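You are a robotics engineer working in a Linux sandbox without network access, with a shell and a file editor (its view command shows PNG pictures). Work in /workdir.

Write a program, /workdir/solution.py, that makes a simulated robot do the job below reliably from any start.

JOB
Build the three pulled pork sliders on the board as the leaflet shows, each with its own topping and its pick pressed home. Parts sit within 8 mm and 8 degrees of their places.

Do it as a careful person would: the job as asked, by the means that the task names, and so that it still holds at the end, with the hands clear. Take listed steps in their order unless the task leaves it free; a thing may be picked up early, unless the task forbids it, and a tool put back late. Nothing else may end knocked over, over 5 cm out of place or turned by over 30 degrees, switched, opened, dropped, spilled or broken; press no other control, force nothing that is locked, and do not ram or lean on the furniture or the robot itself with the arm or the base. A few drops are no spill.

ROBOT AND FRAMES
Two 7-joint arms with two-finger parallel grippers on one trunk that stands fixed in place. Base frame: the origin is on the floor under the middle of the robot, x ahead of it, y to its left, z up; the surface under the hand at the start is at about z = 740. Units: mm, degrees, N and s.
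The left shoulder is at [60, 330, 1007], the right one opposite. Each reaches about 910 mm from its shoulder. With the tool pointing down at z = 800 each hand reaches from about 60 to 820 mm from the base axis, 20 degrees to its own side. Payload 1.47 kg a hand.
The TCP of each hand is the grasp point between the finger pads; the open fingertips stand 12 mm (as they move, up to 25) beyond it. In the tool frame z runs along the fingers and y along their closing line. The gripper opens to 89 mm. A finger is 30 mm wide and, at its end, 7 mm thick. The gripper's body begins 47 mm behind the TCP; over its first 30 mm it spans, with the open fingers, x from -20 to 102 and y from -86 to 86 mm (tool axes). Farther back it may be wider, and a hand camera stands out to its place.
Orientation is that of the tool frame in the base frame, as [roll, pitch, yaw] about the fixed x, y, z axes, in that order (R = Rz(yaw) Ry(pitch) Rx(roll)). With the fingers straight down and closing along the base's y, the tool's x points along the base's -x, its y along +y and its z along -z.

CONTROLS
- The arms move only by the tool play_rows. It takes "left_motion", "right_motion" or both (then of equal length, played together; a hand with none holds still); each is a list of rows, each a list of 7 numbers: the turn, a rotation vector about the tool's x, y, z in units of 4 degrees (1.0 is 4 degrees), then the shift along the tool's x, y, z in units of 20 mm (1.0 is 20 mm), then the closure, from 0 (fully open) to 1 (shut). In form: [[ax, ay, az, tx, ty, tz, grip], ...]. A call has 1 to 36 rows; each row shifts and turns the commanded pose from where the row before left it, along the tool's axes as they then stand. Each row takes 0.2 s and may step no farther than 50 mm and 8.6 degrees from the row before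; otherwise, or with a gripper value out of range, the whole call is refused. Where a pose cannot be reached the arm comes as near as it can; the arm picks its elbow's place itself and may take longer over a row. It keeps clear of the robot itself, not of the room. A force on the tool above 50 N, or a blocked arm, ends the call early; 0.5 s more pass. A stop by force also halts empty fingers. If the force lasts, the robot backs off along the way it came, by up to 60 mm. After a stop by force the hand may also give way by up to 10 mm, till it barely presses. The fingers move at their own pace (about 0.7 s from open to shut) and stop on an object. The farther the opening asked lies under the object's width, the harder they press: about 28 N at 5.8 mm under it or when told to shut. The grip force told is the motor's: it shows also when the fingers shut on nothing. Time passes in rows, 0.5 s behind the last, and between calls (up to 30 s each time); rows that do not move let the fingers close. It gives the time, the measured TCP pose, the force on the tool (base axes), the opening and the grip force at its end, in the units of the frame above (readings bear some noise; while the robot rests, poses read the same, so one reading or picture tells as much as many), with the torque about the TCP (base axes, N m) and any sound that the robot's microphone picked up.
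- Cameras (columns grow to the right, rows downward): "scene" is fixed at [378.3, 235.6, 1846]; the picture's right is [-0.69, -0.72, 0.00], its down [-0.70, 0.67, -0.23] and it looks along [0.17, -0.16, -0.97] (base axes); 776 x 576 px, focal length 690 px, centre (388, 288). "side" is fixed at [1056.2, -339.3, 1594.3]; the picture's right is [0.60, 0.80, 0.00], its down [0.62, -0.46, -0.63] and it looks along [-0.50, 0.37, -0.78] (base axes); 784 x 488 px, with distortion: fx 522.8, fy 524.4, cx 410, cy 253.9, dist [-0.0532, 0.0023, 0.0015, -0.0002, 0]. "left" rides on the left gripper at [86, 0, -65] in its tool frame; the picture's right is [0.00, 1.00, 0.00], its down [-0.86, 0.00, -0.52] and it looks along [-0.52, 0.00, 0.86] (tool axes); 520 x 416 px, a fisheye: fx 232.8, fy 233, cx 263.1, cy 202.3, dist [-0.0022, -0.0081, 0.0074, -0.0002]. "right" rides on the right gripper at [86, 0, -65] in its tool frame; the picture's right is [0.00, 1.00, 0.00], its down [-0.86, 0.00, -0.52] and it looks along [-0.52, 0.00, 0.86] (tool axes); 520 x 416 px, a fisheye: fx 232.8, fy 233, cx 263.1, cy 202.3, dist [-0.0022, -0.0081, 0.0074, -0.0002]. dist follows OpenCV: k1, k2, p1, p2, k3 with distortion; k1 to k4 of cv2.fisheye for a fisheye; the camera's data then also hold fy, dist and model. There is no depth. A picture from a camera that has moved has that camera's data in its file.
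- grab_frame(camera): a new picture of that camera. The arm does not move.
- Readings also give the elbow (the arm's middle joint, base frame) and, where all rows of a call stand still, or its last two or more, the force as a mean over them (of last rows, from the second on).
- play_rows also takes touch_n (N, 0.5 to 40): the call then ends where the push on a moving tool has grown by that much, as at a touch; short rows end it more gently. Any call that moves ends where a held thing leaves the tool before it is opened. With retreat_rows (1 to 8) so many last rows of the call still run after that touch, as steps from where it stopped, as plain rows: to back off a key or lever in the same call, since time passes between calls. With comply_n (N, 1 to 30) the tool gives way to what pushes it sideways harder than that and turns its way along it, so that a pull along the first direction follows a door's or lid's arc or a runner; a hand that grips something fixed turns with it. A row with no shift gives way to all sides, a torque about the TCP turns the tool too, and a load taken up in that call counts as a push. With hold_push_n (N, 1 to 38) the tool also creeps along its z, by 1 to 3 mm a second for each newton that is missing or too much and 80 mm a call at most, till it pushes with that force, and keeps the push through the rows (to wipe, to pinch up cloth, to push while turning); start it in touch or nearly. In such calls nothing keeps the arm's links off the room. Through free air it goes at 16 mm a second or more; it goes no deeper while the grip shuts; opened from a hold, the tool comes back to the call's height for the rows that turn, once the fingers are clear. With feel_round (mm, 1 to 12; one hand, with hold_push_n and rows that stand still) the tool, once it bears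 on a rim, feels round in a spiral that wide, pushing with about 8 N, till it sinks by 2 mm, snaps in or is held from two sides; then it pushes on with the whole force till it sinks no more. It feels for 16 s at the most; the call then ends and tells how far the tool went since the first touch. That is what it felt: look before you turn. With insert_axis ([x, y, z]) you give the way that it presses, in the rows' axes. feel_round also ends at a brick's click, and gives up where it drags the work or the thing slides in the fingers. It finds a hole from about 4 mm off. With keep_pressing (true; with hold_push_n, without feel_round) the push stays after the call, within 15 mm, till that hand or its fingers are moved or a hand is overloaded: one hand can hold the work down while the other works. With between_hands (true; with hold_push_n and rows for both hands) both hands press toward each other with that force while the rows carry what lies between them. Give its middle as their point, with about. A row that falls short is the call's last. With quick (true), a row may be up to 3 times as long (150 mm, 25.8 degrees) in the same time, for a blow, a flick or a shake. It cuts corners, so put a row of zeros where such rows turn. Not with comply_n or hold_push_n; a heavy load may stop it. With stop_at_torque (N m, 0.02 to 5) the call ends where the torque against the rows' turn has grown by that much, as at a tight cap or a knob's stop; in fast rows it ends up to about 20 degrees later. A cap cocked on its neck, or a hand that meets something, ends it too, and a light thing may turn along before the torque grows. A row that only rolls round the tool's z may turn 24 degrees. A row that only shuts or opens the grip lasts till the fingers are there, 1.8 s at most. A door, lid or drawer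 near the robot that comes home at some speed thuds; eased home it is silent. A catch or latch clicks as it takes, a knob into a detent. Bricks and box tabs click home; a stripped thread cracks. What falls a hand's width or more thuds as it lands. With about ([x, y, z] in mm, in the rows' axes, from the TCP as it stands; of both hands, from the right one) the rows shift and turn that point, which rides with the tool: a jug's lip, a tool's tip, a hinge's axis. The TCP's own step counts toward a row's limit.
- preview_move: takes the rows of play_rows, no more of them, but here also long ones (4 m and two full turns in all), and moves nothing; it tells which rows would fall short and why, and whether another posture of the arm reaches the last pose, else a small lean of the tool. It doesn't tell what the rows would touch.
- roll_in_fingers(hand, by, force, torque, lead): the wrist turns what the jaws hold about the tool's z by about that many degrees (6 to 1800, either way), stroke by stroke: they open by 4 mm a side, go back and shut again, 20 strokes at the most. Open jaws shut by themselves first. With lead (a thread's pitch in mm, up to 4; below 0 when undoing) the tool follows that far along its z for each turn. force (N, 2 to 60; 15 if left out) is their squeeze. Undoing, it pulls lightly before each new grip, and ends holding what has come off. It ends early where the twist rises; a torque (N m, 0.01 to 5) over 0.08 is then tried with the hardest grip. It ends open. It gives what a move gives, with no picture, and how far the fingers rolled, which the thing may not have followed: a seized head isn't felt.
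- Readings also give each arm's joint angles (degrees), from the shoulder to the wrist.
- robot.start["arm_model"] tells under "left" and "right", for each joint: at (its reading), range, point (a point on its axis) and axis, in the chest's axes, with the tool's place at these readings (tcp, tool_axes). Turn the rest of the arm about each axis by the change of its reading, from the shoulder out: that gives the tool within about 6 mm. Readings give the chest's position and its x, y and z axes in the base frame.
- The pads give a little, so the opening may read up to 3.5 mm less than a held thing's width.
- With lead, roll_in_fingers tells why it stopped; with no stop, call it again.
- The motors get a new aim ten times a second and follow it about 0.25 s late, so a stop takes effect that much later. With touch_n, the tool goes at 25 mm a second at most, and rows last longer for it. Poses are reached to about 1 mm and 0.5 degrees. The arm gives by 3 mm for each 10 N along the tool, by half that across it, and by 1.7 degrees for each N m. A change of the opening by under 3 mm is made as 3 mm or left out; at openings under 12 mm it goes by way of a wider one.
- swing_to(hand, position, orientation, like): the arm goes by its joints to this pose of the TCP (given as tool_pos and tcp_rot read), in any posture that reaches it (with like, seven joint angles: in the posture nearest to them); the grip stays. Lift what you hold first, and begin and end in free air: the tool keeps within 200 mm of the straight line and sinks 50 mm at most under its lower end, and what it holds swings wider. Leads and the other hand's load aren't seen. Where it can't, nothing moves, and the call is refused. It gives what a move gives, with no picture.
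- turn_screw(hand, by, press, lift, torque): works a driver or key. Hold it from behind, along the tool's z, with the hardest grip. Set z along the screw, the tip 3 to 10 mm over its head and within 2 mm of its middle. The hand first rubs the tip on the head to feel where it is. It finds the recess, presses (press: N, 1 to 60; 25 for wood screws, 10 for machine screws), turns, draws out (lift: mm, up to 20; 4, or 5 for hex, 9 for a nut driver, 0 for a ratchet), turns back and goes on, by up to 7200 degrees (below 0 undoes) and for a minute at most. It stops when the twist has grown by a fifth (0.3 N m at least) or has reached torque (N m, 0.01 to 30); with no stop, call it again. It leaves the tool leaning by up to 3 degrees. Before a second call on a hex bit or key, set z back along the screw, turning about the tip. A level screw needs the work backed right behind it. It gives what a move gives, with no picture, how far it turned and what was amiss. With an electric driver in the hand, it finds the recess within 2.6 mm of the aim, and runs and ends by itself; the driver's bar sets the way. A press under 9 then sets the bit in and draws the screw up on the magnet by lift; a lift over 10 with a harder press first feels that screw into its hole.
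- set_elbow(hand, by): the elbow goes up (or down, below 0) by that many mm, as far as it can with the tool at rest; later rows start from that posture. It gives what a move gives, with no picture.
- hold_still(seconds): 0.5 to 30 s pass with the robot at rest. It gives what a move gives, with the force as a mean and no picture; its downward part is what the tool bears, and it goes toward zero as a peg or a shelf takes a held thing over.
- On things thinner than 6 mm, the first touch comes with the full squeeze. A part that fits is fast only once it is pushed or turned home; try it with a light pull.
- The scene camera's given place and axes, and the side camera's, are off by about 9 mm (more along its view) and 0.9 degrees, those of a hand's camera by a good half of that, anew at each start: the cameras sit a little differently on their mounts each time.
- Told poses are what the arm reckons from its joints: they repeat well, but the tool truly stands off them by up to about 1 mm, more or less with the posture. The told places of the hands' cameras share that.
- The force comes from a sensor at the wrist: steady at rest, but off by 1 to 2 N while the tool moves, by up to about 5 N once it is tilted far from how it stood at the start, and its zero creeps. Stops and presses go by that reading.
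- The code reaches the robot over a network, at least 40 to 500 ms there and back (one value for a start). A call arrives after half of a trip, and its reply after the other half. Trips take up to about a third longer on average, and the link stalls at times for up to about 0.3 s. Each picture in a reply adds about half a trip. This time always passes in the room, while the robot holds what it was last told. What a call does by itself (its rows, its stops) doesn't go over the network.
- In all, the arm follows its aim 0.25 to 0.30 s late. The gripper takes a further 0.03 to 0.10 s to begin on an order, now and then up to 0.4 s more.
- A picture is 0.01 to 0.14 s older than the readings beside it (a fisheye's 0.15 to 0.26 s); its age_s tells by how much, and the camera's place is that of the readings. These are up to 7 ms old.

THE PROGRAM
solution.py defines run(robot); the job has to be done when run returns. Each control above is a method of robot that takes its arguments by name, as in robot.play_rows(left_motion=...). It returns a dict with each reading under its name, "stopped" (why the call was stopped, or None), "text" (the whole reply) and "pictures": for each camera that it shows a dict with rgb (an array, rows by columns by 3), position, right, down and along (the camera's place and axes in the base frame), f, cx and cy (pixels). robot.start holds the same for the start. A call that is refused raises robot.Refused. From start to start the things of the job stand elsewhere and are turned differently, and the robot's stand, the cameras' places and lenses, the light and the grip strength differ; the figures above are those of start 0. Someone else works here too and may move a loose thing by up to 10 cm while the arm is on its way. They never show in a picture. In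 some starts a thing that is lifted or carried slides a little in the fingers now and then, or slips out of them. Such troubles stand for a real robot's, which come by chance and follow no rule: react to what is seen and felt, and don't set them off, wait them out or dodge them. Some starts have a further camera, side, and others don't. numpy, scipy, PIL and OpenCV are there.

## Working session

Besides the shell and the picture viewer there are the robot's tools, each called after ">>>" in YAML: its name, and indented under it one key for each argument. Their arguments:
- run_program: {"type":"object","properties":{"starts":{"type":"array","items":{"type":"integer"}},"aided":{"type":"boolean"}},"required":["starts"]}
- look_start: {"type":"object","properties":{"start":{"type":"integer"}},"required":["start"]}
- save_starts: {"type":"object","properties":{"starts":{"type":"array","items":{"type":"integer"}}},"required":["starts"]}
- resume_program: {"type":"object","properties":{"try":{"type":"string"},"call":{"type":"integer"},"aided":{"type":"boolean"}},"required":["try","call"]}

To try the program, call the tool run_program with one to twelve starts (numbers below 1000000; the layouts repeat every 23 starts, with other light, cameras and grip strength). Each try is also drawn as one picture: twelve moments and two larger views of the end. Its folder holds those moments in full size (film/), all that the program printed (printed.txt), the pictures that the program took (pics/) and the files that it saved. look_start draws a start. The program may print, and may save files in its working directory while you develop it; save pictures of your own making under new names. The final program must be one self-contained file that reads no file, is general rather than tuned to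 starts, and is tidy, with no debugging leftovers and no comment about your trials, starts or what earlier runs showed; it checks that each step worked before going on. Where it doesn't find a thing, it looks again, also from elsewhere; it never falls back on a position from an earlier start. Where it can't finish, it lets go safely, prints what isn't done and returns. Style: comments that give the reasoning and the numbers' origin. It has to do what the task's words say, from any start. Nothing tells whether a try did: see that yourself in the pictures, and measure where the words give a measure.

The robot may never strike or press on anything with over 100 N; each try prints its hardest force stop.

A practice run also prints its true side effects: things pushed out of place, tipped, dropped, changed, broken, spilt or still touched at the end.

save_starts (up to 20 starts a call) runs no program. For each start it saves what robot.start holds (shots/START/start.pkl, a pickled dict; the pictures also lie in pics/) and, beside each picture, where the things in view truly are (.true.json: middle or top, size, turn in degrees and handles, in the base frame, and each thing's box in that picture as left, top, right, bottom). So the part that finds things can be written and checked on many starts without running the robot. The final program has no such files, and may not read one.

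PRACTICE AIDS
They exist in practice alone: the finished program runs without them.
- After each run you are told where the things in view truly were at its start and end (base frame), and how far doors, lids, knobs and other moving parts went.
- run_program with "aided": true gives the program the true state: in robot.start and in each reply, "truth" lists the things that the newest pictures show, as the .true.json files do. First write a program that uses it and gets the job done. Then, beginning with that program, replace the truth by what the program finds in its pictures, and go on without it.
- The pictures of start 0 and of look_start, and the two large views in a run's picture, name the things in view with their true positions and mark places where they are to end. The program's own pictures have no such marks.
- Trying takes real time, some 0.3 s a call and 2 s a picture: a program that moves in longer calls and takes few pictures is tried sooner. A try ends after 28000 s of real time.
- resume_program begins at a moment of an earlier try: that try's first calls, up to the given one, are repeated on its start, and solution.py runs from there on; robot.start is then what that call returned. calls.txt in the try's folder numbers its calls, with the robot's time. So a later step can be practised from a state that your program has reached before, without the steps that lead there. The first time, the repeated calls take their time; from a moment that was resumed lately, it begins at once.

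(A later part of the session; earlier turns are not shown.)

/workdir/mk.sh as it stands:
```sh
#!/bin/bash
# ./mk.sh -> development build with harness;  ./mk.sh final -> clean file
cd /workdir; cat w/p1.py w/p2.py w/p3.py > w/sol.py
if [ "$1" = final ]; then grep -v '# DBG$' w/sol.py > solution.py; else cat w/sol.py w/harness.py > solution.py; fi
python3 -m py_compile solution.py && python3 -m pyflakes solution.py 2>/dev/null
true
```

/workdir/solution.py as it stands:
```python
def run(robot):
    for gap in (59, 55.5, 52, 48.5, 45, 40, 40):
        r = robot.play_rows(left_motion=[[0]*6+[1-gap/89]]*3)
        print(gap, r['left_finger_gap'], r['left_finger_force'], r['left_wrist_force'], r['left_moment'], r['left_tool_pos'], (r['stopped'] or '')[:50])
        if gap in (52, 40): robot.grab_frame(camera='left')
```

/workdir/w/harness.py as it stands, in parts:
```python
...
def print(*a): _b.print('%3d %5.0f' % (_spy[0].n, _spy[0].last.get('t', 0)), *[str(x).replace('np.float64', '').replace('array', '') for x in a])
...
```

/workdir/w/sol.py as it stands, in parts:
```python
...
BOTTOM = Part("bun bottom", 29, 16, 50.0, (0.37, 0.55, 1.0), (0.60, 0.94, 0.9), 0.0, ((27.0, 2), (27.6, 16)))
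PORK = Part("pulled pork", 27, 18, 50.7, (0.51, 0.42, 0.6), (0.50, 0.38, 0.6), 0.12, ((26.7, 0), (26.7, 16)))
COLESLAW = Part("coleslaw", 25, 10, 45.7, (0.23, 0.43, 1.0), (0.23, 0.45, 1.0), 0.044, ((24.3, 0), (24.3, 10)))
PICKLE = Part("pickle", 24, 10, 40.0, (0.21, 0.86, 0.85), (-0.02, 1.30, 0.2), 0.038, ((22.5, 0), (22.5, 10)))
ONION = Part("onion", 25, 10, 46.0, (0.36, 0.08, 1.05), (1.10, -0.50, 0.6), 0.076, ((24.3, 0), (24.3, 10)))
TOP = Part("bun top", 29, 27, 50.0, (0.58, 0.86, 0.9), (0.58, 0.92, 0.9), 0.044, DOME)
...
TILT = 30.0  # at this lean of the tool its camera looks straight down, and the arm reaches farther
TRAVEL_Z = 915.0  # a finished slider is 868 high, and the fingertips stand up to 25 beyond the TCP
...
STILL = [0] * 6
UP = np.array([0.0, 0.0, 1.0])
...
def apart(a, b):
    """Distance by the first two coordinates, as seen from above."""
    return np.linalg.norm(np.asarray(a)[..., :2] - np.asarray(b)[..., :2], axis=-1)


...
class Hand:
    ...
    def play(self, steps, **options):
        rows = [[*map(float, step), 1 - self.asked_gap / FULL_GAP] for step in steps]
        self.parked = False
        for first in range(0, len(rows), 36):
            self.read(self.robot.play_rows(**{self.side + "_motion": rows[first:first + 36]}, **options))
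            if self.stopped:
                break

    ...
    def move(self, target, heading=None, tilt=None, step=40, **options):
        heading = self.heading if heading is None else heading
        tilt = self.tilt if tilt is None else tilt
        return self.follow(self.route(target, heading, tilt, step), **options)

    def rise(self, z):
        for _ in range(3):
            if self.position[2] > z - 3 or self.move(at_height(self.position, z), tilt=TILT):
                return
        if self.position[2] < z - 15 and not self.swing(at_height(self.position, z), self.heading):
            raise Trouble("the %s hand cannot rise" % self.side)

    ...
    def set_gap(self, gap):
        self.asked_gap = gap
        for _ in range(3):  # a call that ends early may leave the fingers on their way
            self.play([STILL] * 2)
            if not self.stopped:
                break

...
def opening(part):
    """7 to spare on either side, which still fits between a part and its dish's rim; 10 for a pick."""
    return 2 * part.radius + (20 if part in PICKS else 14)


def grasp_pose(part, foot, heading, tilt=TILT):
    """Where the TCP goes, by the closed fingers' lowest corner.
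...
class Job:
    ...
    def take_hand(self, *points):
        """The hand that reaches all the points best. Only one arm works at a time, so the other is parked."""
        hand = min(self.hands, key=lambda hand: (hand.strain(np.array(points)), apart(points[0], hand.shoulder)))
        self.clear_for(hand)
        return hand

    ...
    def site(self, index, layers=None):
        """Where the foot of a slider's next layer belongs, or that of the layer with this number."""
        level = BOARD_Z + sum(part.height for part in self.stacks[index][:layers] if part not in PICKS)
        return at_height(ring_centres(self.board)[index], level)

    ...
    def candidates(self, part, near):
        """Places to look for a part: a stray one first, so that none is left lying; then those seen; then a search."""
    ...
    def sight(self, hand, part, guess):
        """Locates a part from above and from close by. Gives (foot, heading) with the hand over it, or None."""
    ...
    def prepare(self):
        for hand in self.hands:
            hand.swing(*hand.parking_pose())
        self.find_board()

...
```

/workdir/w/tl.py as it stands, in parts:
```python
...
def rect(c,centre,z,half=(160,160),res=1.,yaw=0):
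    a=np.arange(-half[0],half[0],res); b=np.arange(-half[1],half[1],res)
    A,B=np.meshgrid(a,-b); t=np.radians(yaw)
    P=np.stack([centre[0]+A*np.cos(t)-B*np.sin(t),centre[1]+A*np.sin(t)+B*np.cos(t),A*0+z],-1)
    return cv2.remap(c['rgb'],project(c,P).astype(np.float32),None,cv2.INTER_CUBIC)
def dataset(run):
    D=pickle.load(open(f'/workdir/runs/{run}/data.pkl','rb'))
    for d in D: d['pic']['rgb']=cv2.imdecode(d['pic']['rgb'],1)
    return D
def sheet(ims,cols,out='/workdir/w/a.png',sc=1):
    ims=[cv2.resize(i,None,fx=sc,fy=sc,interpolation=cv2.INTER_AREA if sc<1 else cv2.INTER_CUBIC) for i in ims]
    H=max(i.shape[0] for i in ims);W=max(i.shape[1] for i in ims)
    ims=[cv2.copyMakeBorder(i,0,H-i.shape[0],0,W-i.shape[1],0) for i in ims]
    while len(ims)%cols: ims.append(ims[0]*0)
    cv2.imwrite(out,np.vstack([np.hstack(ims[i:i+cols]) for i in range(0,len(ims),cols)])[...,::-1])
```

```bash
cd /workdir && cat > w/x6.py <<'E'

# ---- experiment: repeated grips in place
def _build(self):
    self.prepare()
    for part in [BOTTOM]*2+[TOP]*2+[PORK,COLESLAW,PICKLE,ONION]:
        guess=next(self.candidates(part,self.site(1)))
        hand=self.take_hand(guess); hand.asked_gap=opening(part)
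        foot,heading=self.sight(hand,part,guess)
        hand.move(grasp_pose(part,foot,heading),heading,TILT,step=4,touch_n=4)
        out=[]; peak=0
        for k in range(CYCLES):
            for extra in STAGES:
                hand.asked_gap=part.squeeze-STRESS+extra
                for _ in range(3):
                    hand.play([STILL]*2); peak=max(peak,hand.grip_force)
                    if not hand.stopped: break
            out.append((hand.gap,hand.grip_force))
            hand.set_gap(opening(part))
        print('CYC',part.name,peak,np.array(out).T.tolist())
        hand.rise(TRAVEL_Z)
        self.stacks=[[],[],[]]; done.append(foot); 
        _take=self.take_nearest
done=[]
_note=Job.note
def _note2(self,*a,**k):
    _note(self,*a,**k); self.loose=[(p,f) for p,f in self.loose if all(apart(f,d)>30 for d in done)]
Job.note=_note2; Job.build=_build
E
./mk.sh; cat w/x6.py >> solution.py; echo "CYCLES=10; STRESS=1.5; STAGES=(0,)" >> solution.py
```

```text
(no output)
```

>>> run_program:
  starts: [225,7]
  aided: true

```text
start 225: the program ran to its end; ended at 466 s after 267 calls; force stops 0; side effects: ws topping1 broken; picture: runs/052_start225/film.png
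truly, at the start (base frame, mm): slider board middle [555.0, 63.0, 749.0], turned -148.0 degrees; bun bottom middle [623.0, 463.0, 752.0], turned -75.0 degrees; pulled pork portion middle [741.0, -175.0, 753.0], turned -89.0 degrees; coleslaw portion middle [586.0, -252.0, 749.0], turned -95.0 degrees; bun top middle [714.0, 487.0, 757.0], turned -75.0 degrees; bun bottom middle [645.0, 381.0, 752.0], turned -75.0 degrees; pulled pork portion middle [743.0, -259.0, 753.0], turned -89.0 degrees; pickle slice middle [579.0, -330.0, 749.0], turned -95.0 degrees; bun top middle [736.0, 405.0, 757.0], turned -75.0 degrees; bun bottom middle [667.0, 299.0, 752.0], turned -75.0 degrees; pulled pork portion middle [745.0, -344.0, 753.0], turned -89.0 degrees; onion slice middle [592.0, -174.0, 749.0], turned -95.0 degrees; bun top middle [758.0, 323.0, 757.0], turned -75.0 degrees; yellow pick middle [756.0, 18.0, 777.0], turned -84.0 degrees; green pick middle [761.0, -27.0, 777.0], turned -84.0 degrees; purple pick middle [751.0, 63.0, 777.0], turned -84.0 degrees
truly, at the end (base frame, mm): slider board middle [555.0, 63.0, 749.0], turned -148.0 degrees; bun bottom middle [624.0, 463.0, 752.0], turned -75.0 degrees; pulled pork portion middle [743.0, -174.0, 753.0], turned -88.0 degrees; coleslaw portion middle [587.0, -252.0, 749.0], turned -94.0 degrees; bun top middle [714.0, 487.0, 757.0], turned -75.0 degrees; bun bottom middle [652.0, 383.0, 752.0], turned -74.0 degrees; pulled pork portion middle [744.0, -259.0, 753.0], turned -89.0 degrees; pickle slice middle [585.0, -329.0, 749.0], turned -96.0 degrees; bun top middle [745.0, 405.0, 757.0], turned -72.0 degrees; bun bottom middle [677.0, 296.0, 752.0], turned -75.0 degrees; pulled pork portion middle [746.0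, -344.0, 753.0], turned -89.0 degrees; onion slice middle [594.0, -173.0, 749.0], turned -95.0 degrees; bun top middle [766.0, 321.0, 757.0], turned -73.0 degrees; yellow pick middle [756.0, 18.0, 777.0], turned -84.0 degrees; green pick middle [761.0, -27.0, 777.0], turned -84.0 degrees; purple pick middle [751.0, 63.0, 777.0], turned -84.0 degrees
                                                                                                                                                                                                                                                                                                                                                                                                                                                                                                                                                                                                                                                                                                                                                                                                                                                                                                                                                                                                                                                                                                                                                                                                                                                                                                                                                                                                                                                                                                                                                                                                                                                                                                                                                                                                                                                                                                                                                                                                                                                                                                                               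                                                                                                                                                                                                                                                                                                                                                                                                                                                                   .

start 7: the program ran to its end; ended at 464 s after 256 calls; force stops 0; side effects: none; picture: runs/052_start7/film.png
truly, at the start (base frame, mm): slider board middle [537.0, 4.0, 749.0], turned -133.0 degrees; bun bottom middle [560.0, 425.0, 752.0], turned -69.0 degrees; pulled pork portion middle [700.0, -249.0, 753.0], turned -85.0 degrees; coleslaw portion middle [546.0, -307.0, 749.0], turned -92.0 degrees; bun top middle [648.0, 459.0, 757.0], turned -69.0 degrees; bun bottom middle [591.0, 345.0, 752.0], turned -69.0 degrees; pulled pork portion middle [707.0, -334.0, 753.0], turned -85.0 degrees; pickle slice middle [544.0, -385.0, 749.0], turned -92.0 degrees; bun top middle [679.0, 379.0, 757.0], turned -69.0 degrees; bun bottom middle [622.0, 266.0, 752.0], turned -69.0 degrees; pulled pork portion middle [713.0, -419.0, 753.0], turned -85.0 degrees; onion slice middle [549.0, -229.0, 749.0], turned -92.0 degrees; bun top middle [709.0, 300.0, 757.0], turned -69.0 degrees; yellow pick middle [743.0, 73.0, 777.0], turned -96.0 degrees; green pick middle [738.0, 28.0, 777.0], turned -96.0 degrees; purple pick middle [748.0, 118.0, 777.0], turned -96.0 degrees
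truly, at the end (base frame, mm): slider board middle [537.0, 4.0, 749.0], turned -133.0 degrees; bun bottom middle [561.0, 424.0, 752.0], turned -69.0 degrees; pulled pork portion middle [702.0, -249.0, 753.0], turned -86.0 degrees; coleslaw portion middle [548.0, -306.0, 749.0], turned -93.0 degrees; bun top middle [648.0, 458.0, 757.0], turned -69.0 degrees; bun bottom middle [598.0, 344.0, 752.0], turned -69.0 degrees; pulled pork portion middle [707.0, -334.0, 753.0], turned -85.0 degrees; pickle slice middle [549.0, -384.0, 749.0], turned -91.0 degrees; bun top middle [688.0, 379.0, 757.0], turned -67.0 degrees; bun bottom middle [627.0, 265.0, 752.0], turned -69.0 degrees; pulled pork portion middle [714.0, -419.0, 753.0], turned -85.0 degrees; onion slice middle [550.0, -229.0, 749.0], turned -92.0 degrees; bun top middle [716.0, 300.0, 757.0], turned -68.0 degrees; yellow pick middle [743.0, 73.0, 777.0], turned -96.0 degrees; green pick middle [738.0, 28.0, 777.0], turned -96.0 degrees; purple pick middle [748.0, 118.0, 777.0], turned -96.0 degrees
                                                                                                                                                                                                                                                                                                                                                                                                                                                                                                                                                                                                                                                                                                                                                                                                                                                                                                                                                                                                                                                                                                                                                                                                                                                                                                                                                                           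                                                                                                                                                                                                                                                                                                                                                                                                                                                                                                                                                                                                                                                                                                                                                                                                                                                                                                                                                                                                                                                                                                                                                                                                                       .
```

```bash
cd /workdir && grep -h CYC runs/052_*/printed.txt | cut -c11-200; ./mk.sh; cat w/x6.py >> solution.py; echo "CYCLES=10; STRESS=1.5; STAGES=(7,3.5,0)" >> solution.py
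```

```text
CYC bun bottom 20.0 [[50.7, 49.9, 49.1, 48.8, 47.2, 49.1, 49.5, 49.5, 49.5, 48.8], [0.0, 3.6, 3.6, 3.7, 20.0, 2.5, 3.6, 3.4, 2.6, 3.4]]
CYC bun bottom 5.9 [[48.4, 48.4, 48.4, 48.8, 49.5, 49.5, 49.5, 49.5, 49.5, 49.5], [5.9, 5.7, 5.4, 2.3, 2.6, 2.6, 2.6, 2.2, 2.5, 2.4]]
CYC bun top 6.5 [[49.5, 49.1, 49.5, 49.1, 48.8, 49.1, 49.1, 48.4, 49.5, 49.1], [3.2, 3.8, 3.1, 4.0, 2.7, 2.1, 3.0, 3.0, 3.5, 2.7]]
CYC bun top 20.7 [[49.5, 47.2, 49.5, 49.5, 49.5, 49.5, 48.4, 49.5, 49.5, 49.1], [4.1, 20.7, 2.7, 2.8, 2.6, 2.6, 3.1, 2.8, 2.7, 1.5]]
CYC pulled pork 7.7 [[51.1, 51.1, 51.1, 51.1, 51.1, 51.1, 51.1, 51.1, 51.1, 51.1], [6.2, 6.9, 6.5, 6.6, 6.5, 6.4, 6.8, 6.1, 7.7, 6.9]]
CYC coleslaw 8.4 [[46.8, 46.4, 46.4, 46.4, 46.4, 46.4, 46.4, 46.4, 46.4, 46.4], [6.2, 8.0, 7.5, 6.6, 7.5, 6.4, 8.4, 7.7, 7.3, 7.2]]
CYC pickle 4.7 [[38.6, 39.4, 39.4, 37.4, 39.4, 38.2, 39.4, 39.4, 39.4, 38.2], [3.0, 1.5, 1.9, 3.3, 2.3, 2.8, 1.9, 1.5, 1.3, 2.2]]
CYC onion 8.1 [[46.8, 46.8, 46.8, 46.8, 46.4, 46.8, 46.4, 46.4, 46.8, 46.8], [6.8, 7.0, 7.8, 6.5, 8.1, 6.8, 6.8, 6.8, 6.8, 6.7]]
CYC bun bottom 3.6 [[49.6, 49.9, 49.9, 49.9, 48.7, 49.9, 48.7, 49.3, 48.7, 49.6], [3.5, 3.3, 3.6, 3.6, 2.2, 3.0, 1.7, 2.2, 2.0, 2.0]]
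CYC bun bottom 4.3 [[49.9, 50.5, 50.5, 48.7, 49.9, 50.5, 50.5, 49.6, 49.9, 50.5], [4.3, 3.7, 3.5, 1.8, 3.6, 3.1, 3.5, 4.1, 4.0, 4.3]]
CYC bun top 4.6 [[49.3, 49.9, 49.6, 49.9, 49.9, 49.6, 49.9, 49.9, 49.6, 49.9], [0.0, 4.2, 3.6, 3.2, 3.9, 3.9, 4.6, 3.6, 4.4, 3.4]]
CYC bun top 7.1 [[49.9, 49.9, 57.7, 49.6, 49.6, 49.6, 49.6, 49.9, 51.5, 49.6], [3.2, 2.8, 0.3, 2.6, 3.5, 3.3, 2.9, 3.6, 7.1, 3.5]]
CYC pulled pork 7.7 [[52.1, 52.1, 52.1, 52.1, 52.1, 52.1, 52.1, 52.1, 52.1, 52.1], [7.2, 7.2, 7.4, 7.4, 7.6, 7.4, 7.7, 7.1, 7.3, 7.2]]
CYC coleslaw 7.6 [[46.8, 46.8, 46.8, 46.8, 46.8, 46.8, 46.8, 46.8, 46.8, 46.8], [7.4, 7.0, 7.1, 6.2, 5.3, 7.2, 6.4, 5.4, 5.6, 7.6]]
CYC pickle 7.5 [[39.7, 40.0, 40.3, 39.7, 40.0, 40.0, 40.0, 40.0, 39.1, 38.8], [4.2, 3.9, 3.2, 4.4, 4.0, 3.3, 3.2, 3.5, 2.6, 1.9]]
CYC onion 7.3 [[47.1, 46.8, 47.1, 46.8, 46.8, 46.8, 47.1, 46.8, 47.1, 46.8], [6.7, 6.9, 6.2, 7.3, 6.1, 6.4, 6.4, 6.7, 5.9, 6.7]]
```

>>> run_program:
  starts: [225]
  aided: true

```text
start 225: the program ran to its end; ended at 767 s after 477 calls; force stops 0; side effects: ws topping1 broken; picture: runs/053_start225/film.png
truly, at the start (base frame, mm): slider board middle [555.0, 63.0, 749.0], turned -148.0 degrees; bun bottom middle [623.0, 463.0, 752.0], turned -75.0 degrees; pulled pork portion middle [741.0, -175.0, 753.0], turned -89.0 degrees; coleslaw portion middle [586.0, -252.0, 749.0], turned -95.0 degrees; bun top middle [714.0, 487.0, 757.0], turned -75.0 degrees; bun bottom middle [645.0, 381.0, 752.0], turned -75.0 degrees; pulled pork portion middle [743.0, -259.0, 753.0], turned -89.0 degrees; pickle slice middle [579.0, -330.0, 749.0], turned -95.0 degrees; bun top middle [736.0, 405.0, 757.0], turned -75.0 degrees; bun bottom middle [667.0, 299.0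, 752.0], turned -75.0 degrees; pulled pork portion middle [745.0, -344.0, 753.0], turned -89.0 degrees; onion slice middle [592.0, -174.0, 749.0], turned -95.0 degrees; bun top middle [758.0, 323.0, 757.0], turned -75.0 degrees; yellow pick middle [756.0, 18.0, 777.0], turned -84.0 degrees; green pick middle [761.0, -27.0, 777.0], turned -84.0 degrees; purple pick middle [751.0, 63.0, 777.0], turned -84.0 degrees
truly, at the end (base frame, mm): slider board middle [555.0, 63.0, 749.0], turned -148.0 degrees; bun bottom middle [624.0, 463.0, 752.0], turned -75.0 degrees; pulled pork portion middle [743.0, -174.0, 753.0], turned -88.0 degrees; coleslaw portion middle [587.0, -252.0, 749.0], turned -94.0 degrees; bun top middle [715.0, 487.0, 757.0], turned -75.0 degrees; bun bottom middle [653.0, 382.0, 752.0], turned -76.0 degrees; pulled pork portion middle [744.0, -259.0, 753.0], turned -89.0 degrees; pickle slice middle [586.0, -327.0, 749.0], turned -96.0 degrees; bun top middle [749.0, 408.0, 757.0], turned -74.0 degrees; bun bottom middle [678.0, 295.0, 752.0], turned -79.0 degrees; pulled pork portion middle [746.0, -344.0, 753.0], turned -89.0 degrees; onion slice middle [594.0, -173.0, 749.0], turned -96.0 degrees; bun top middle [771.0, 319.0, 757.0], turned -70.0 degrees; yellow pick middle [756.0, 18.0, 777.0], turned -84.0 degrees; green pick middle [761.0, -27.0, 777.0], turned -84.0 degrees; purple pick middle [751.0, 63.0, 777.0], turned -84.0 degrees
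                                                                                                                                                                                                                                                                                                                                                                                                                                                                                                                                                                                                                                                                                                                                                                                                                                                                                                                                                                                                                                                                                                                                                                                                                                                                                                                                                                                                                                                                                                                                                                                                                                                                                                                                                                                                                                                                                                                                                                                                                                                                                                                                                                                                                                                                                                                                                                                                                                                                                                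                                                                                                  .
```

```bash
cd /workdir && grep -h CYC runs/053_*/printed.txt | cut -c11-200; python3 - <<'E'
import sys; sys.path.insert(0,'w')
from tl import *
D=dataset('047_start225')
for i in (94,95,102,103,110,112):
    print(i,[t for t in D[i]['truth'] if 'pickle' in t['name']])
ims=[]
for i in (95,102,108,110,111,112):
    t=[t for t in D[i]['truth'] if 'pickle' in t['name']][0]
    ims.append(rect(D[i]['pic'],t['centre'],t['centre'][2]+5,(36,36),0.3))
sheet(ims,6)
E
grep -c "left the tool" runs/05[23]*/printed.txt; awk '/found pickle/{k=1} /CYC pickle/{k=0} k' runs/053_start225/printed.txt | cut -c1-20,85-150 | head -40
```

```text
CYC bun bottom 17.6 [[49.5, 45.6, 49.1, 48.8, 51.1, 48.8, 48.4, 46.4, 51.1, 49.1], [2.1, 15.7, 2.9, 2.4, 6.2, 2.1, 9.7, 17.6, 0.1, 3.7]]
CYC bun bottom 5.5 [[49.5, 48.8, 48.8, 48.8, 48.4, 48.4, 48.4, 49.1, 49.1, 48.4], [1.7, 3.1, 2.5, 2.5, 2.7, 2.7, 2.3, 1.4, 2.1, 2.1]]
CYC bun top 18.2 [[51.5, 48.8, 48.8, 49.1, 48.4, 50.7, 48.8, 48.4, 49.1, 48.4], [7.7, 2.5, 2.5, 1.5, 2.4, 7.4, 2.7, 3.1, 1.8, 2.5]]
CYC bun top 9.3 [[49.5, 48.8, 48.8, 48.8, 48.0, 48.4, 48.8, 48.8, 48.8, 48.8], [3.1, 3.8, 2.9, 2.9, 3.2, 2.9, 3.1, 2.4, 2.3, 2.8]]
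CYC pulled pork 7.9 [[51.1, 51.5, 51.5, 51.1, 51.5, 51.1, 51.5, 51.1, 51.5, 51.1], [6.5, 6.0, 6.1, 7.9, 5.9, 6.7, 6.5, 7.5, 6.8, 7.7]]
CYC coleslaw 6.9 [[46.8, 46.4, 46.8, 46.8, 46.8, 46.8, 46.4, 46.8, 46.8, 46.4], [5.9, 6.3, 5.9, 6.4, 6.0, 6.3, 6.3, 5.8, 6.9, 5.5]]
CYC pickle 6.2 [[38.6, 39.4, 37.4, 39.4, 39.4, 38.6, 39.4, 39.4, 38.6, 39.4], [2.8, 1.6, 2.5, 1.6, 6.2, 1.6, 0.5, 1.9, 2.4, 1.7]]
CYC onion 6.9 [[47.2, 46.8, 46.8, 46.8, 46.8, 46.8, 46.8, 46.8, 46.8, 46.8], [5.7, 6.9, 6.7, 6.1, 6.1, 6.4, 5.9, 6.3, 6.6, 6.7]]
94 [{'name': 'pickle slice', 'centre': [579.0, -330.0, 749.0], 'size': [48.0, 48.0, 10.0], 'yaw': -95.0, 'tilt': 0, 'foot_top_z': [744.0, 754.0]}]
95 [{'name': 'pickle slice', 'centre': [579.0, -330.0, 749.0], 'size': [48.0, 48.0, 10.0], 'yaw': -95.0, 'tilt': 0, 'foot_top_z': [744.0, 754.0]}]
102 [{'name': 'pickle slice', 'centre': [578.0, -174.0, 759.0], 'size': [48.0, 48.0, 10.0], 'yaw': -78.0, 'tilt': 0, 'foot_top_z': [754.0, 764.0]}]
103 [{'name': 'pickle slice', 'centre': [375.0, -73.0, 745.0], 'size': [48.0, 48.0, 10.0], 'yaw': -68.0, 'tilt': 0, 'foot_top_z': [740.0, 750.0]}]
110 [{'name': 'pickle slice', 'centre': [375.0, -73.0, 745.0], 'size': [48.0, 48.0, 10.0], 'yaw': -68.0, 'tilt': 0, 'foot_top_z': [740.0, 750.0]}]
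112 [{'name': 'pickle slice', 'centre': [556.0, 64.0, 797.0], 'size': [48.0, 48.0, 10.0], 'yaw': -69.0, 'tilt': 0, 'foot_top_z': [792.0, 802.0]}]
runs/052_start225/printed.txt:15
runs/052_start7/printed.txt:4
runs/053_start225/printed.txt:68
376   606   found pi1.00
379   612    >> stopmanded  (42.9, 5.2, [576.4, -330.6, 773.9])
381   616    >> stopmanded  (41.7, 0.6, [576.5, -330.5, 774.0])
382   617    >> stopmanded  (40.2, 3.7, [576.4, -330.4, 774.2])
386   623    >> stopmanded  (42.5, 0.1, [576.6, -330.0, 774.7])
388   626    >> stopmanded  (39.8, 1.6, [576.5, -329.8, 775.0])
397   640    >> stopmanded  (39.4, 1.3, [576.4, -329.4, 775.1])
402   648    >> stopmanded  (41.0, 0.1, [576.7, -329.2, 775.8])
403   649    >> stopmanded  (41.0, 0.0, [576.7, -329.1, 776.2])
404   650    >> stopmanded  (39.4, 6.2, [576.9, -329.1, 776.2])
408   657    >> stopmanded  (40.2, 3.6, [576.8, -329.1, 776.3])
409   658    >> stopmanded  (39.8, 3.9, [576.7, -329.1, 776.4])
414   666    >> stopmanded  (39.4, 1.8, [576.5, -328.9, 776.9])
```

View /workdir/w/a.png

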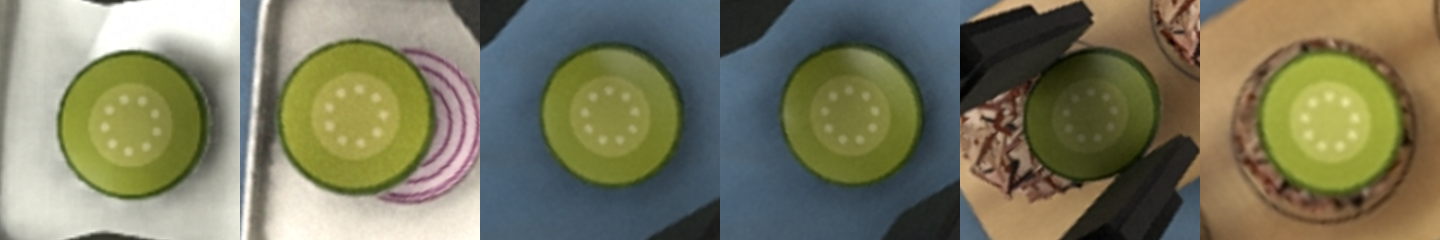

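```bash
cd /workdir && cat > w/x7.py <<'E'

# ---- experiment: jitter against squeeze
def _build(self):
    self.prepare()
    for part in KINDS:
        guess=next(self.candidates(part,self.site(1)))
        hand=self.take_hand(guess)
        for extra in EXTRAS:
            hand.asked_gap=opening(part)
            foot,heading=self.sight(hand,part,guess); guess=foot
            pose=grasp_pose(part,foot,heading)
            hand.move(pose,heading,TILT,step=4,touch_n=4)
            hand.asked_gap=part.squeeze+extra; out=[]
            def rd(n):
                for k in range(n):
                    hand.play([STILL]*2); out.append('%.1f/%.1f%s'%(hand.gap,hand.grip_force,'!'*bool(hand.stopped)))
            rd(4); out.append('up')
            hand.move(pose+20*UP); rd(3)
            t=[t for t in self.robot.grab_frame(camera=hand.side)['truth'] if apart(t['centre'],foot)<10]
            out.append(str([(round(u['centre'][2]-foot[2]-part.height/2),u['tilt']) for u in t]))
            hand.move(pose+1*UP,step=4); hand.set_gap(opening(part))
            print('CYC',part.name[:7],part.squeeze+extra,*out)
        hand.rise(TRAVEL_Z)
Job.build=_build
E
./mk.sh; cat w/x7.py >> solution.py; echo "KINDS=(PICKLE,BOTTOM,TOP); EXTRAS=(5,4,4,3,3,2,2,1)" >> solution.py
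```

```text
(no output)
```

>>> run_program:
  starts: [225,7]
  aided: true

```text
start 225: the program ran to its end; ended at 738 s after 476 calls; force stops 0; side effects: none; picture: runs/054_start225/film.png
truly, at the start (base frame, mm): slider board middle [555.0, 63.0, 749.0], turned -148.0 degrees; bun bottom middle [623.0, 463.0, 752.0], turned -75.0 degrees; pulled pork portion middle [741.0, -175.0, 753.0], turned -89.0 degrees; coleslaw portion middle [586.0, -252.0, 749.0], turned -95.0 degrees; bun top middle [714.0, 487.0, 757.0], turned -75.0 degrees; bun bottom middle [645.0, 381.0, 752.0], turned -75.0 degrees; pulled pork portion middle [743.0, -259.0, 753.0], turned -89.0 degrees; pickle slice middle [579.0, -330.0, 749.0], turned -95.0 degrees; bun top middle [736.0, 405.0, 757.0], turned -75.0 degrees; bun bottom middle [667.0, 299.0, 752.0], turned -75.0 degrees; pulled pork portion middle [745.0, -344.0, 753.0], turned -89.0 degrees; onion slice middle [592.0, -174.0, 749.0], turned -95.0 degrees; bun top middle [758.0, 323.0, 757.0], turned -75.0 degrees; yellow pick middle [756.0, 18.0, 777.0], turned -84.0 degrees; green pick middle [761.0, -27.0, 777.0], turned -84.0 degrees; purple pick middle [751.0, 63.0, 777.0], turned -84.0 degrees
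truly, at the end (base frame, mm): slider board middle [555.0, 63.0, 749.0], turned -148.0 degrees; bun bottom middle [623.0, 463.0, 752.0], turned -75.0 degrees; pulled pork portion middle [741.0, -175.0, 753.0], turned -89.0 degrees; coleslaw portion middle [586.0, -252.0, 749.0], turned -95.0 degrees; bun top middle [714.0, 487.0, 757.0], turned -75.0 degrees; bun bottom middle [645.0, 381.0, 752.0], turned -75.0 degrees; pulled pork portion middle [743.0, -259.0, 753.0], turned -89.0 degrees; pickle slice middle [581.0, -330.0, 749.0], turned -94.0 degrees; bun top middle [736.0, 405.0, 757.0], turned -75.0 degrees; bun bottom middle [699.0, 315.0, 752.0], turned -77.0 degrees; pulled pork portion middle [745.0, -344.0, 753.0], turned -89.0 degrees; onion slice middle [592.0, -174.0, 749.0], turned -95.0 degrees; bun top middle [764.0, 323.0, 757.0], turned -72.0 degrees; yellow pick middle [756.0, 18.0, 777.0], turned -84.0 degrees; green pick middle [761.0, -27.0, 777.0], turned -84.0 degrees; purple pick middle [751.0, 63.0, 777.0], turned -84.0 degrees
                                                                                                                                                                                                                                                                                                                                                                                                                                                                                                                                                                                                                                                                                                                                                                                                                                                                                                                                                                                                                                                                                                                                                                                                                                                                                                                                                                          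                                                                                                                                                                                                                                                                                                                                                                                                                                                                                                                                                                                                                                                                                                                                                                                                                                                                                                                                                                                                                                                                                                                                                                                                                        .

start 7: the program ran to its end; ended at 768 s after 472 calls; force stops 0; side effects: none; picture: runs/054_start7/film.png
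truly, at the start (base frame, mm): slider board middle [537.0, 4.0, 749.0], turned -133.0 degrees; bun bottom middle [560.0, 425.0, 752.0], turned -69.0 degrees; pulled pork portion middle [700.0, -249.0, 753.0], turned -85.0 degrees; coleslaw portion middle [546.0, -307.0, 749.0], turned -92.0 degrees; bun top middle [648.0, 459.0, 757.0], turned -69.0 degrees; bun bottom middle [591.0, 345.0, 752.0], turned -69.0 degrees; pulled pork portion middle [707.0, -334.0, 753.0], turned -85.0 degrees; pickle slice middle [544.0, -385.0, 749.0], turned -92.0 degrees; bun top middle [679.0, 379.0, 757.0], turned -69.0 degrees; bun bottom middle [622.0, 266.0, 752.0], turned -69.0 degrees; pulled pork portion middle [713.0, -419.0, 753.0], turned -85.0 degrees; onion slice middle [549.0, -229.0, 749.0], turned -92.0 degrees; bun top middle [709.0, 300.0, 757.0], turned -69.0 degrees; yellow pick middle [743.0, 73.0, 777.0], turned -96.0 degrees; green pick middle [738.0, 28.0, 777.0], turned -96.0 degrees; purple pick middle [748.0, 118.0, 777.0], turned -96.0 degrees
truly, at the end (base frame, mm): slider board middle [537.0, 4.0, 749.0], turned -133.0 degrees; bun bottom middle [560.0, 425.0, 752.0], turned -69.0 degrees; pulled pork portion middle [700.0, -249.0, 753.0], turned -85.0 degrees; coleslaw portion middle [546.0, -307.0, 749.0], turned -92.0 degrees; bun top middle [648.0, 458.0, 757.0], turned -69.0 degrees; bun bottom middle [591.0, 345.0, 752.0], turned -69.0 degrees; pulled pork portion middle [707.0, -334.0, 753.0], turned -85.0 degrees; pickle slice middle [545.0, -383.0, 749.0], turned -91.0 degrees; bun top middle [679.0, 379.0, 757.0], turned -69.0 degrees; bun bottom middle [627.0, 271.0, 752.0], turned -69.0 degrees; pulled pork portion middle [713.0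, -419.0, 753.0], turned -85.0 degrees; onion slice middle [549.0, -229.0, 749.0], turned -92.0 degrees; bun top middle [712.0, 300.0, 757.0], turned -72.0 degrees; yellow pick middle [743.0, 73.0, 777.0], turned -96.0 degrees; green pick middle [738.0, 28.0, 777.0], turned -96.0 degrees; purple pick middle [748.0, 118.0, 777.0], turned -96.0 degrees
                                                                                                                                                                                                                                                                                                                                                                                                                                                                                                                                                                                                                                                                                                                                                                                                                                                                                                                                                                                                                                                                                                                                                                                                                                                                                                                                                                                                                                                                                                                                                                                                                                                                                                                                                                                                                                                                                                                                                                                                                                                                                                                               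                                                                                                                                                                                                                                                                                                                                                                                                                                                                   .
```

```bash
cd /workdir && for d in runs/054_*; do echo $d; grep -h -E "CYC|Error" $d/printed.txt | cut -c15-200; done
```

```text
runs/054_start225
pickle 45.0 45.2/0.6 45.2/0.4 45.2/1.2 45.2/0.6 up 45.2/0.8 45.2/0.6 45.2/0.3 [(20, 0)]
pickle 44.0 43.7/1.1 43.7/1.3 43.7/1.1 43.7/1.1 up 43.7/1.1 43.7/0.9 43.7/1.1 [(20, 0)]
pickle 44.0 43.7/1.2 43.7/1.5 43.7/0.8 43.3/1.2 up 43.3/1.5 43.3/0.7 43.3/1.1 [(20, 0)]
pickle 43.0 42.5/2.1 42.5/1.2 42.5/1.6 42.5/1.4 up 42.5/2.4 42.5/1.1 42.5/1.4 [(19, 0)]
pickle 43.0 42.5/1.7 42.5/1.9 42.5/1.8 42.5/1.9 up 42.5/1.6 42.5/1.5 42.5/2.1 [(19, 0)]
pickle 42.0 42.9/3.6! 42.5/1.3 42.5/1.6 42.5/1.5 up 42.5/1.6 42.5/1.8 42.5/1.7 [(20, 0)]
pickle 42.0 43.3/3.2! 42.5/1.8 42.5/1.3 42.5/1.7 up 42.5/1.3 42.5/1.9 42.5/1.9 [(20, 0)]
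pickle 41.0 42.1/3.4! 41.7/2.2 41.7/1.6 41.7/2.1 up 41.7/2.3 41.7/2.2 41.7/1.8 [(20, 0)]
bun bot 55.0 55.8/1.2 55.8/0.9 55.8/0.5 55.4/1.1 up 55.4/1.3 55.4/1.0 55.4/0.9 [(20, 1)]
bun bot 54.0 53.4/1.6 53.4/1.1 53.4/1.7 53.4/1.1 up 53.4/0.9 53.4/1.6 53.4/1.1 [(19, 0)]
bun bot 54.0 53.4/2.0 53.4/1.1 53.4/0.6 53.4/1.9 up 53.4/1.3 53.4/1.2 53.4/2.1 [(19, 0)]
bun bot 53.0 53.4/1.9! 53.4/0.9 53.4/1.2 53.4/1.1 up 53.4/1.2 53.4/0.7 53.4/0.6 [(21, 0)]
bun bot 53.0 53.4/0.9! 53.4/1.0 53.4/0.8 53.4/1.8 up 53.4/1.7 53.4/1.7 53.4/0.7 [(20, 0)]
bun bot 52.0 53.0/4.2! 52.3/1.5 52.3/1.7 52.3/2.2 up 52.3/2.0 52.3/1.9 52.3/1.6 [(19, 0)]
bun bot 52.0 52.6/2.3 52.6/1.9 52.6/1.8 52.6/2.0 up 52.6/1.1 52.6/1.9 52.6/1.5 [(19, 1)]
bun bot 51.0 51.9/2.5 51.9/2.1 51.9/1.8 51.9/2.7 up 51.5/2.1 51.5/1.8 51.5/2.5 [(18, 0)]
bun top 55.0 54.2/0.6 54.2/1.8 53.8/1.1 54.2/1.3 up 53.8/1.4 53.8/0.1 53.8/0.8 [(18, 0)]
bun top 54.0 53.0/1.7 53.0/1.1 53.0/1.2 53.0/1.1 up 53.0/1.2! 53.0/1.3 53.0/1.0 [(18, 0)]
bun top 54.0 54.2/1.6! 53.8/1.1 53.8/0.7 53.8/0.5 up 53.8/1.2 53.8/1.2 53.8/0.4 [(20, 0)]
bun top 53.0 53.0/0.9! 53.0/1.0 53.0/0.8 53.0/0.8 up 53.0/1.5 53.0/0.9 53.0/1.2 [(20, 0)]
bun top 53.0 51.9/2.5 51.5/2.1 51.5/1.9 51.5/2.1 up 51.5/1.4 51.5/1.3 51.5/1.5 [(18, 0)]
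bun top 52.0 52.3/2.3 52.3/2.7 52.3/1.3 52.3/2.0 up 52.3/2.2 52.3/1.8 52.3/1.2 [(18, 0)]
bun top 52.0 55.4/1.0! 53.0/3.5! 52.3/1.9 52.3/1.2 up 52.3/1.1 52.3/1.0 52.3/2.3 [(20, 0)]
bun top 51.0 51.1/5.2! 49.9/2.5 49.9/2.6 49.9/2.8 up 49.9/2.7 49.9/2.6 49.9/2.2 [(20, 0)]
runs/054_start7
pickle 45.0 45.3/0.7 45.3/0.4 45.3/0.4 45.3/0.1 up 45.3/0.6 45.3/0.2 45.3/0.6 [(21, 0)]
pickle 44.0 44.0/0.9! 44.0/1.2 44.0/1.0 44.0/1.2 up 44.0/1.2 44.0/1.1 44.0/1.2 [(19, 0)]
pickle 44.0 44.3/1.6 44.3/1.0 44.3/0.4 44.3/1.2 up 44.3/1.1 44.3/1.1 44.3/0.8 [(19, 0)]
pickle 43.0 44.0/1.1! 43.7/1.1 43.7/1.4 43.7/0.9 up 43.7/0.7 43.7/1.7 43.7/1.5 [(20, 0)]
pickle 43.0 43.1/1.1 43.1/1.2 43.1/1.4 43.1/1.4 up 43.1/1.7 43.1/1.3 43.1/1.0 [(19, 0)]
pickle 42.0 42.8/1.9 42.8/1.8 42.8/1.6 42.8/1.8 up 42.8/1.5 42.8/1.6 42.8/1.4 [(19, 0)]
pickle 42.0 42.5/1.9 42.5/2.0 42.5/2.3 42.5/1.7 up 42.5/2.5 42.5/1.8 42.5/2.2 [(19, 0)]
pickle 41.0 41.9/1.8 41.9/1.5 41.9/2.7 41.9/2.2 up 41.9/2.1 41.9/1.9 41.9/2.0 [(20, 1)]
bun bot 55.0 55.2/0.6 55.2/0.2 55.2/0.8 55.2/0.6 up 55.2/0.5 55.2/0.7 55.2/0.1 [(18, 0)]
bun bot 54.0 55.5/0.1 54.2/0.4 54.2/0.8 54.2/0.9 up 53.9/0.6 53.9/0.7 53.9/0.4 [(20, 0)]
bun bot 54.0 54.2/0.1 54.2/0.8 54.2/0.4 54.2/0.8 up 54.2/0.8 54.2/0.8 54.2/1.0 [(19, 1)]
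bun bot 53.0 53.3/1.6 53.6/1.3 53.6/0.8 53.6/1.2 up 53.3/1.3 53.3/0.9 53.3/0.9 [(20, 0)]
bun bot 53.0 54.2/3.8! 53.6/1.6 53.6/1.2 53.6/1.3 up 53.6/1.3 53.6/0.9 53.6/1.2 [(20, 0)]
bun bot 52.0 52.7/1.3 52.7/1.5 52.7/1.4 52.7/1.4 up 52.7/1.9 52.7/1.2 52.7/1.9 [(21, 0)]
bun bot 52.0 52.4/2.9 52.1/1.9 52.1/2.0 52.1/1.6 up 52.1/2.0 52.1/1.7 52.1/2.0 [(20, 1)]
bun bot 51.0 51.5/2.5 52.1/2.1 52.1/2.0 52.1/2.0 up 51.5/1.3 51.5/2.0 51.5/1.7 [(18, 0)]
bun top 55.0 54.9/1.5 54.9/0.7 54.9/1.6 54.9/1.3 up 54.9/0.8 54.2/0.5 54.2/1.0 [(18, 0)]
bun top 54.0 53.9/1.3 53.9/1.2 53.9/1.9 53.9/1.5 up 53.9/1.2 53.9/1.3 53.9/1.6 [(18, 0)]
bun top 54.0 54.2/2.3 54.2/1.7 54.2/1.2 54.2/1.3 up 54.2/1.1 54.2/0.9 54.2/0.8 [(18, 0)]
bun top 53.0 53.6/1.6 53.6/1.7 53.6/1.5 53.6/1.5 up 53.6/1.1 53.6/1.1 53.6/1.4 [(18, 0)]
bun top 53.0 53.3/1.9 53.3/1.1 53.3/1.5 53.3/2.1 up 53.3/1.3 53.3/2.2 53.3/1.5 [(18, 0)]
bun top 52.0 52.7/1.9 52.7/1.5 52.7/1.3 52.7/2.1 up 52.7/2.1 52.7/1.5 52.7/1.6 [(20, 0)]
bun top 52.0 52.4/2.1 52.4/1.8 52.4/2.0 52.4/2.1 up 52.4/1.4 52.4/1.9 52.4/2.5 [(18, 0)]
bun top 51.0 50.5/1.3 50.8/2.7 50.8/2.5 50.8/2.6 up 50.8/3.3 50.8/2.6 50.8/3.1 [(18, 0)]
```

```bash
cd /workdir && cat > w/x8.py <<'E'

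# ---- experiment: many grips of one part
def _build(self):
    self.prepare()
    for part,gap in KINDS:
        guess=next(self.candidates(part,self.site(1)))
        hand=self.take_hand(guess); out=[]; alarms=0
        for rep in range(10):
            hand.asked_gap=opening(part)
            foot,heading=self.sight(hand,part,guess); guess=foot
            pose=grasp_pose(part,foot,heading)
            for k in range(4):
                hand.move(pose,heading,TILT,step=4,touch_n=4)
                hand.asked_gap=gap
                for _ in range(3):
                    hand.play([STILL]*2); alarms+=bool(hand.stopped)
                    if not hand.stopped: break
                out.append((hand.gap,hand.grip_force))
                hand.set_gap(opening(part))
        print('CYC',part.name[:7],gap,'alarms',alarms,np.percentile(out,[0,5,50,95,100],axis=0).T.round(1).tolist())
        hand.rise(TRAVEL_Z)
Job.build=_build
E
./mk.sh; cat w/x8.py >> solution.py; echo "KINDS=[(PICKLE,43),(BOTTOM,52.5),(TOP,52.5)]" >> solution.py
```

```text
(no output)
```

>>> run_program:
  starts: [225,251]
  aided: true

```text
start 225: the program ran to its end; ended at 1053 s after 638 calls; force stops 0; side effects: none; picture: runs/055_start225/film.png
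truly, at the start (base frame, mm): slider board middle [555.0, 63.0, 749.0], turned -148.0 degrees; bun bottom middle [623.0, 463.0, 752.0], turned -75.0 degrees; pulled pork portion middle [741.0, -175.0, 753.0], turned -89.0 degrees; coleslaw portion middle [586.0, -252.0, 749.0], turned -95.0 degrees; bun top middle [714.0, 487.0, 757.0], turned -75.0 degrees; bun bottom middle [645.0, 381.0, 752.0], turned -75.0 degrees; pulled pork portion middle [743.0, -259.0, 753.0], turned -89.0 degrees; pickle slice middle [579.0, -330.0, 749.0], turned -95.0 degrees; bun top middle [736.0, 405.0, 757.0], turned -75.0 degrees; bun bottom middle [667.0, 299.0, 752.0], turned -75.0 degrees; pulled pork portion middle [745.0, -344.0, 753.0], turned -89.0 degrees; onion slice middle [592.0, -174.0, 749.0], turned -95.0 degrees; bun top middle [758.0, 323.0, 757.0], turned -75.0 degrees; yellow pick middle [756.0, 18.0, 777.0], turned -84.0 degrees; green pick middle [761.0, -27.0, 777.0], turned -84.0 degrees; purple pick middle [751.0, 63.0, 777.0], turned -84.0 degrees
truly, at the end (base frame, mm): slider board middle [555.0, 63.0, 749.0], turned -148.0 degrees; bun bottom middle [624.0, 463.0, 752.0], turned -75.0 degrees; pulled pork portion middle [741.0, -175.0, 753.0], turned -89.0 degrees; coleslaw portion middle [586.0, -252.0, 749.0], turned -95.0 degrees; bun top middle [714.0, 487.0, 757.0], turned -75.0 degrees; bun bottom middle [646.0, 381.0, 752.0], turned -75.0 degrees; pulled pork portion middle [743.0, -259.0, 753.0], turned -89.0 degrees; pickle slice middle [595.0, -323.0, 749.0], turned -98.0 degrees; bun top middle [736.0, 405.0, 757.0], turned -75.0 degrees; bun bottom middle [689.0, 295.0, 752.0], turned -80.0 degrees; pulled pork portion middle [745.0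, -344.0, 753.0], turned -89.0 degrees; onion slice middle [593.0, -174.0, 749.0], turned -95.0 degrees; bun top middle [744.0, 344.0, 757.0], turned -70.0 degrees; yellow pick middle [756.0, 18.0, 777.0], turned -84.0 degrees; green pick middle [761.0, -27.0, 777.0], turned -84.0 degrees; purple pick middle [751.0, 63.0, 777.0], turned -84.0 degrees
                                                                                                                                                                                                                                                                                                                                                                                                                                                                                                                                                                                                                                                                                                                                                                                                                                                                                                                                                                                                                                                                                                                                                                                                                                                                                                                                                                                                                                                                                                                                                                                                                                                                                                                                                                                                                                                                                                                                                                                                                                                                                                                               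                                                                                                                                                                                                                                                                                                                                                                                                                                                                   .

start 251: the program ran to its end; ended at 985 s after 627 calls; force stops 0; side effects: none; picture: runs/055_start251/film.png
truly, at the start (base frame, mm): slider board middle [499.0, 119.0, 749.0], turned -23.0 degrees; bun bottom middle [565.0, 509.0, 752.0], turned -114.0 degrees; pulled pork portion middle [715.0, -70.0, 753.0], turned -85.0 degrees; coleslaw portion middle [537.0, -194.0, 749.0], turned -69.0 degrees; bun top middle [651.0, 470.0, 757.0], turned -114.0 degrees; bun bottom middle [530.0, 431.0, 752.0], turned -114.0 degrees; pulled pork portion middle [723.0, -154.0, 753.0], turned -85.0 degrees; pickle slice middle [565.0, -267.0, 749.0], turned -69.0 degrees; bun top middle [616.0, 393.0, 757.0], turned -114.0 degrees; bun bottom middle [496.0, 354.0, 752.0], turned -114.0 degrees; pulled pork portion middle [731.0, -239.0, 753.0], turned -85.0 degrees; onion slice middle [509.0, -121.0, 749.0], turned -69.0 degrees; bun top middle [581.0, 315.0, 757.0], turned -114.0 degrees; yellow pick middle [771.0, 79.0, 777.0], turned -79.0 degrees; green pick middle [779.0, 35.0, 777.0], turned -79.0 degrees; purple pick middle [762.0, 123.0, 777.0], turned -79.0 degrees
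truly, at the end (base frame, mm): slider board middle [499.0, 119.0, 749.0], turned -23.0 degrees; bun bottom middle [566.0, 508.0, 752.0], turned -114.0 degrees; pulled pork portion middle [715.0, -70.0, 753.0], turned -85.0 degrees; coleslaw portion middle [537.0, -194.0, 749.0], turned -69.0 degrees; bun top middle [652.0, 470.0, 757.0], turned -114.0 degrees; bun bottom middle [531.0, 431.0, 752.0], turned -114.0 degrees; pulled pork portion middle [723.0, -154.0, 753.0], turned -85.0 degrees; pickle slice middle [566.0, -273.0, 749.0], turned -74.0 degrees; bun top middle [617.0, 393.0, 757.0], turned -114.0 degrees; bun bottom middle [526.0, 354.0, 752.0], turned -114.0 degrees; pulled pork portion middle [731.0, -239.0, 753.0], turned -85.0 degrees; onion slice middle [509.0, -121.0, 749.0], turned -69.0 degrees; bun top middle [605.0, 314.0, 757.0], turned -115.0 degrees; yellow pick middle [771.0, 79.0, 777.0], turned -79.0 degrees; green pick middle [779.0, 35.0, 777.0], turned -79.0 degrees; purple pick middle [762.0, 123.0, 777.0], turned -79.0 degrees
                                                                                                                                                                                                                                                                                                                                                                                                                                                                                                                                                                                                                                                                                                                                                                                                                                                                                                                                                                                                                                                                                                                                                                                                                                                                                                                                                                     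                                                                                                                                                                                                                                                                                                                                                                                                                                                                                                                                                                                                                                                                                                                                                                                                                                                                                                                                                                                                                                                                                                                                                                                                                             .
```

```bash
cd /workdir && for d in runs/055_*; do echo $d; grep -h -E "CYC|Error" $d/printed.txt | cut -c15-200; done; ./mk.sh; cat w/x8.py >> solution.py; echo "KINDS=[(PICKLE,40)]" >> solution.py
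```

```text
runs/055_start225
pickle 43 alarms 19 [[42.1, 42.5, 42.9, 43.7, 44.1], [0.4, 0.8, 1.7, 2.4, 5.9]]
bun bot 52.5 alarms 16 [[51.1, 51.5, 53.0, 53.4, 53.4], [0.9, 1.0, 2.0, 3.1, 3.3]]
bun top 52.5 alarms 22 [[50.7, 51.1, 52.6, 53.0, 53.0], [1.0, 1.0, 1.8, 3.3, 3.5]]
runs/055_start251
pickle 43 alarms 4 [[42.0, 42.0, 42.8, 43.6, 43.6], [0.5, 0.7, 1.3, 1.9, 2.0]]
bun bot 52.5 alarms 30 [[50.9, 50.9, 52.8, 53.5, 53.5], [0.8, 0.9, 1.4, 3.0, 3.6]]
bun top 52.5 alarms 16 [[50.4, 50.9, 53.2, 53.2, 53.5], [0.9, 1.1, 2.1, 3.1, 3.3]]
```

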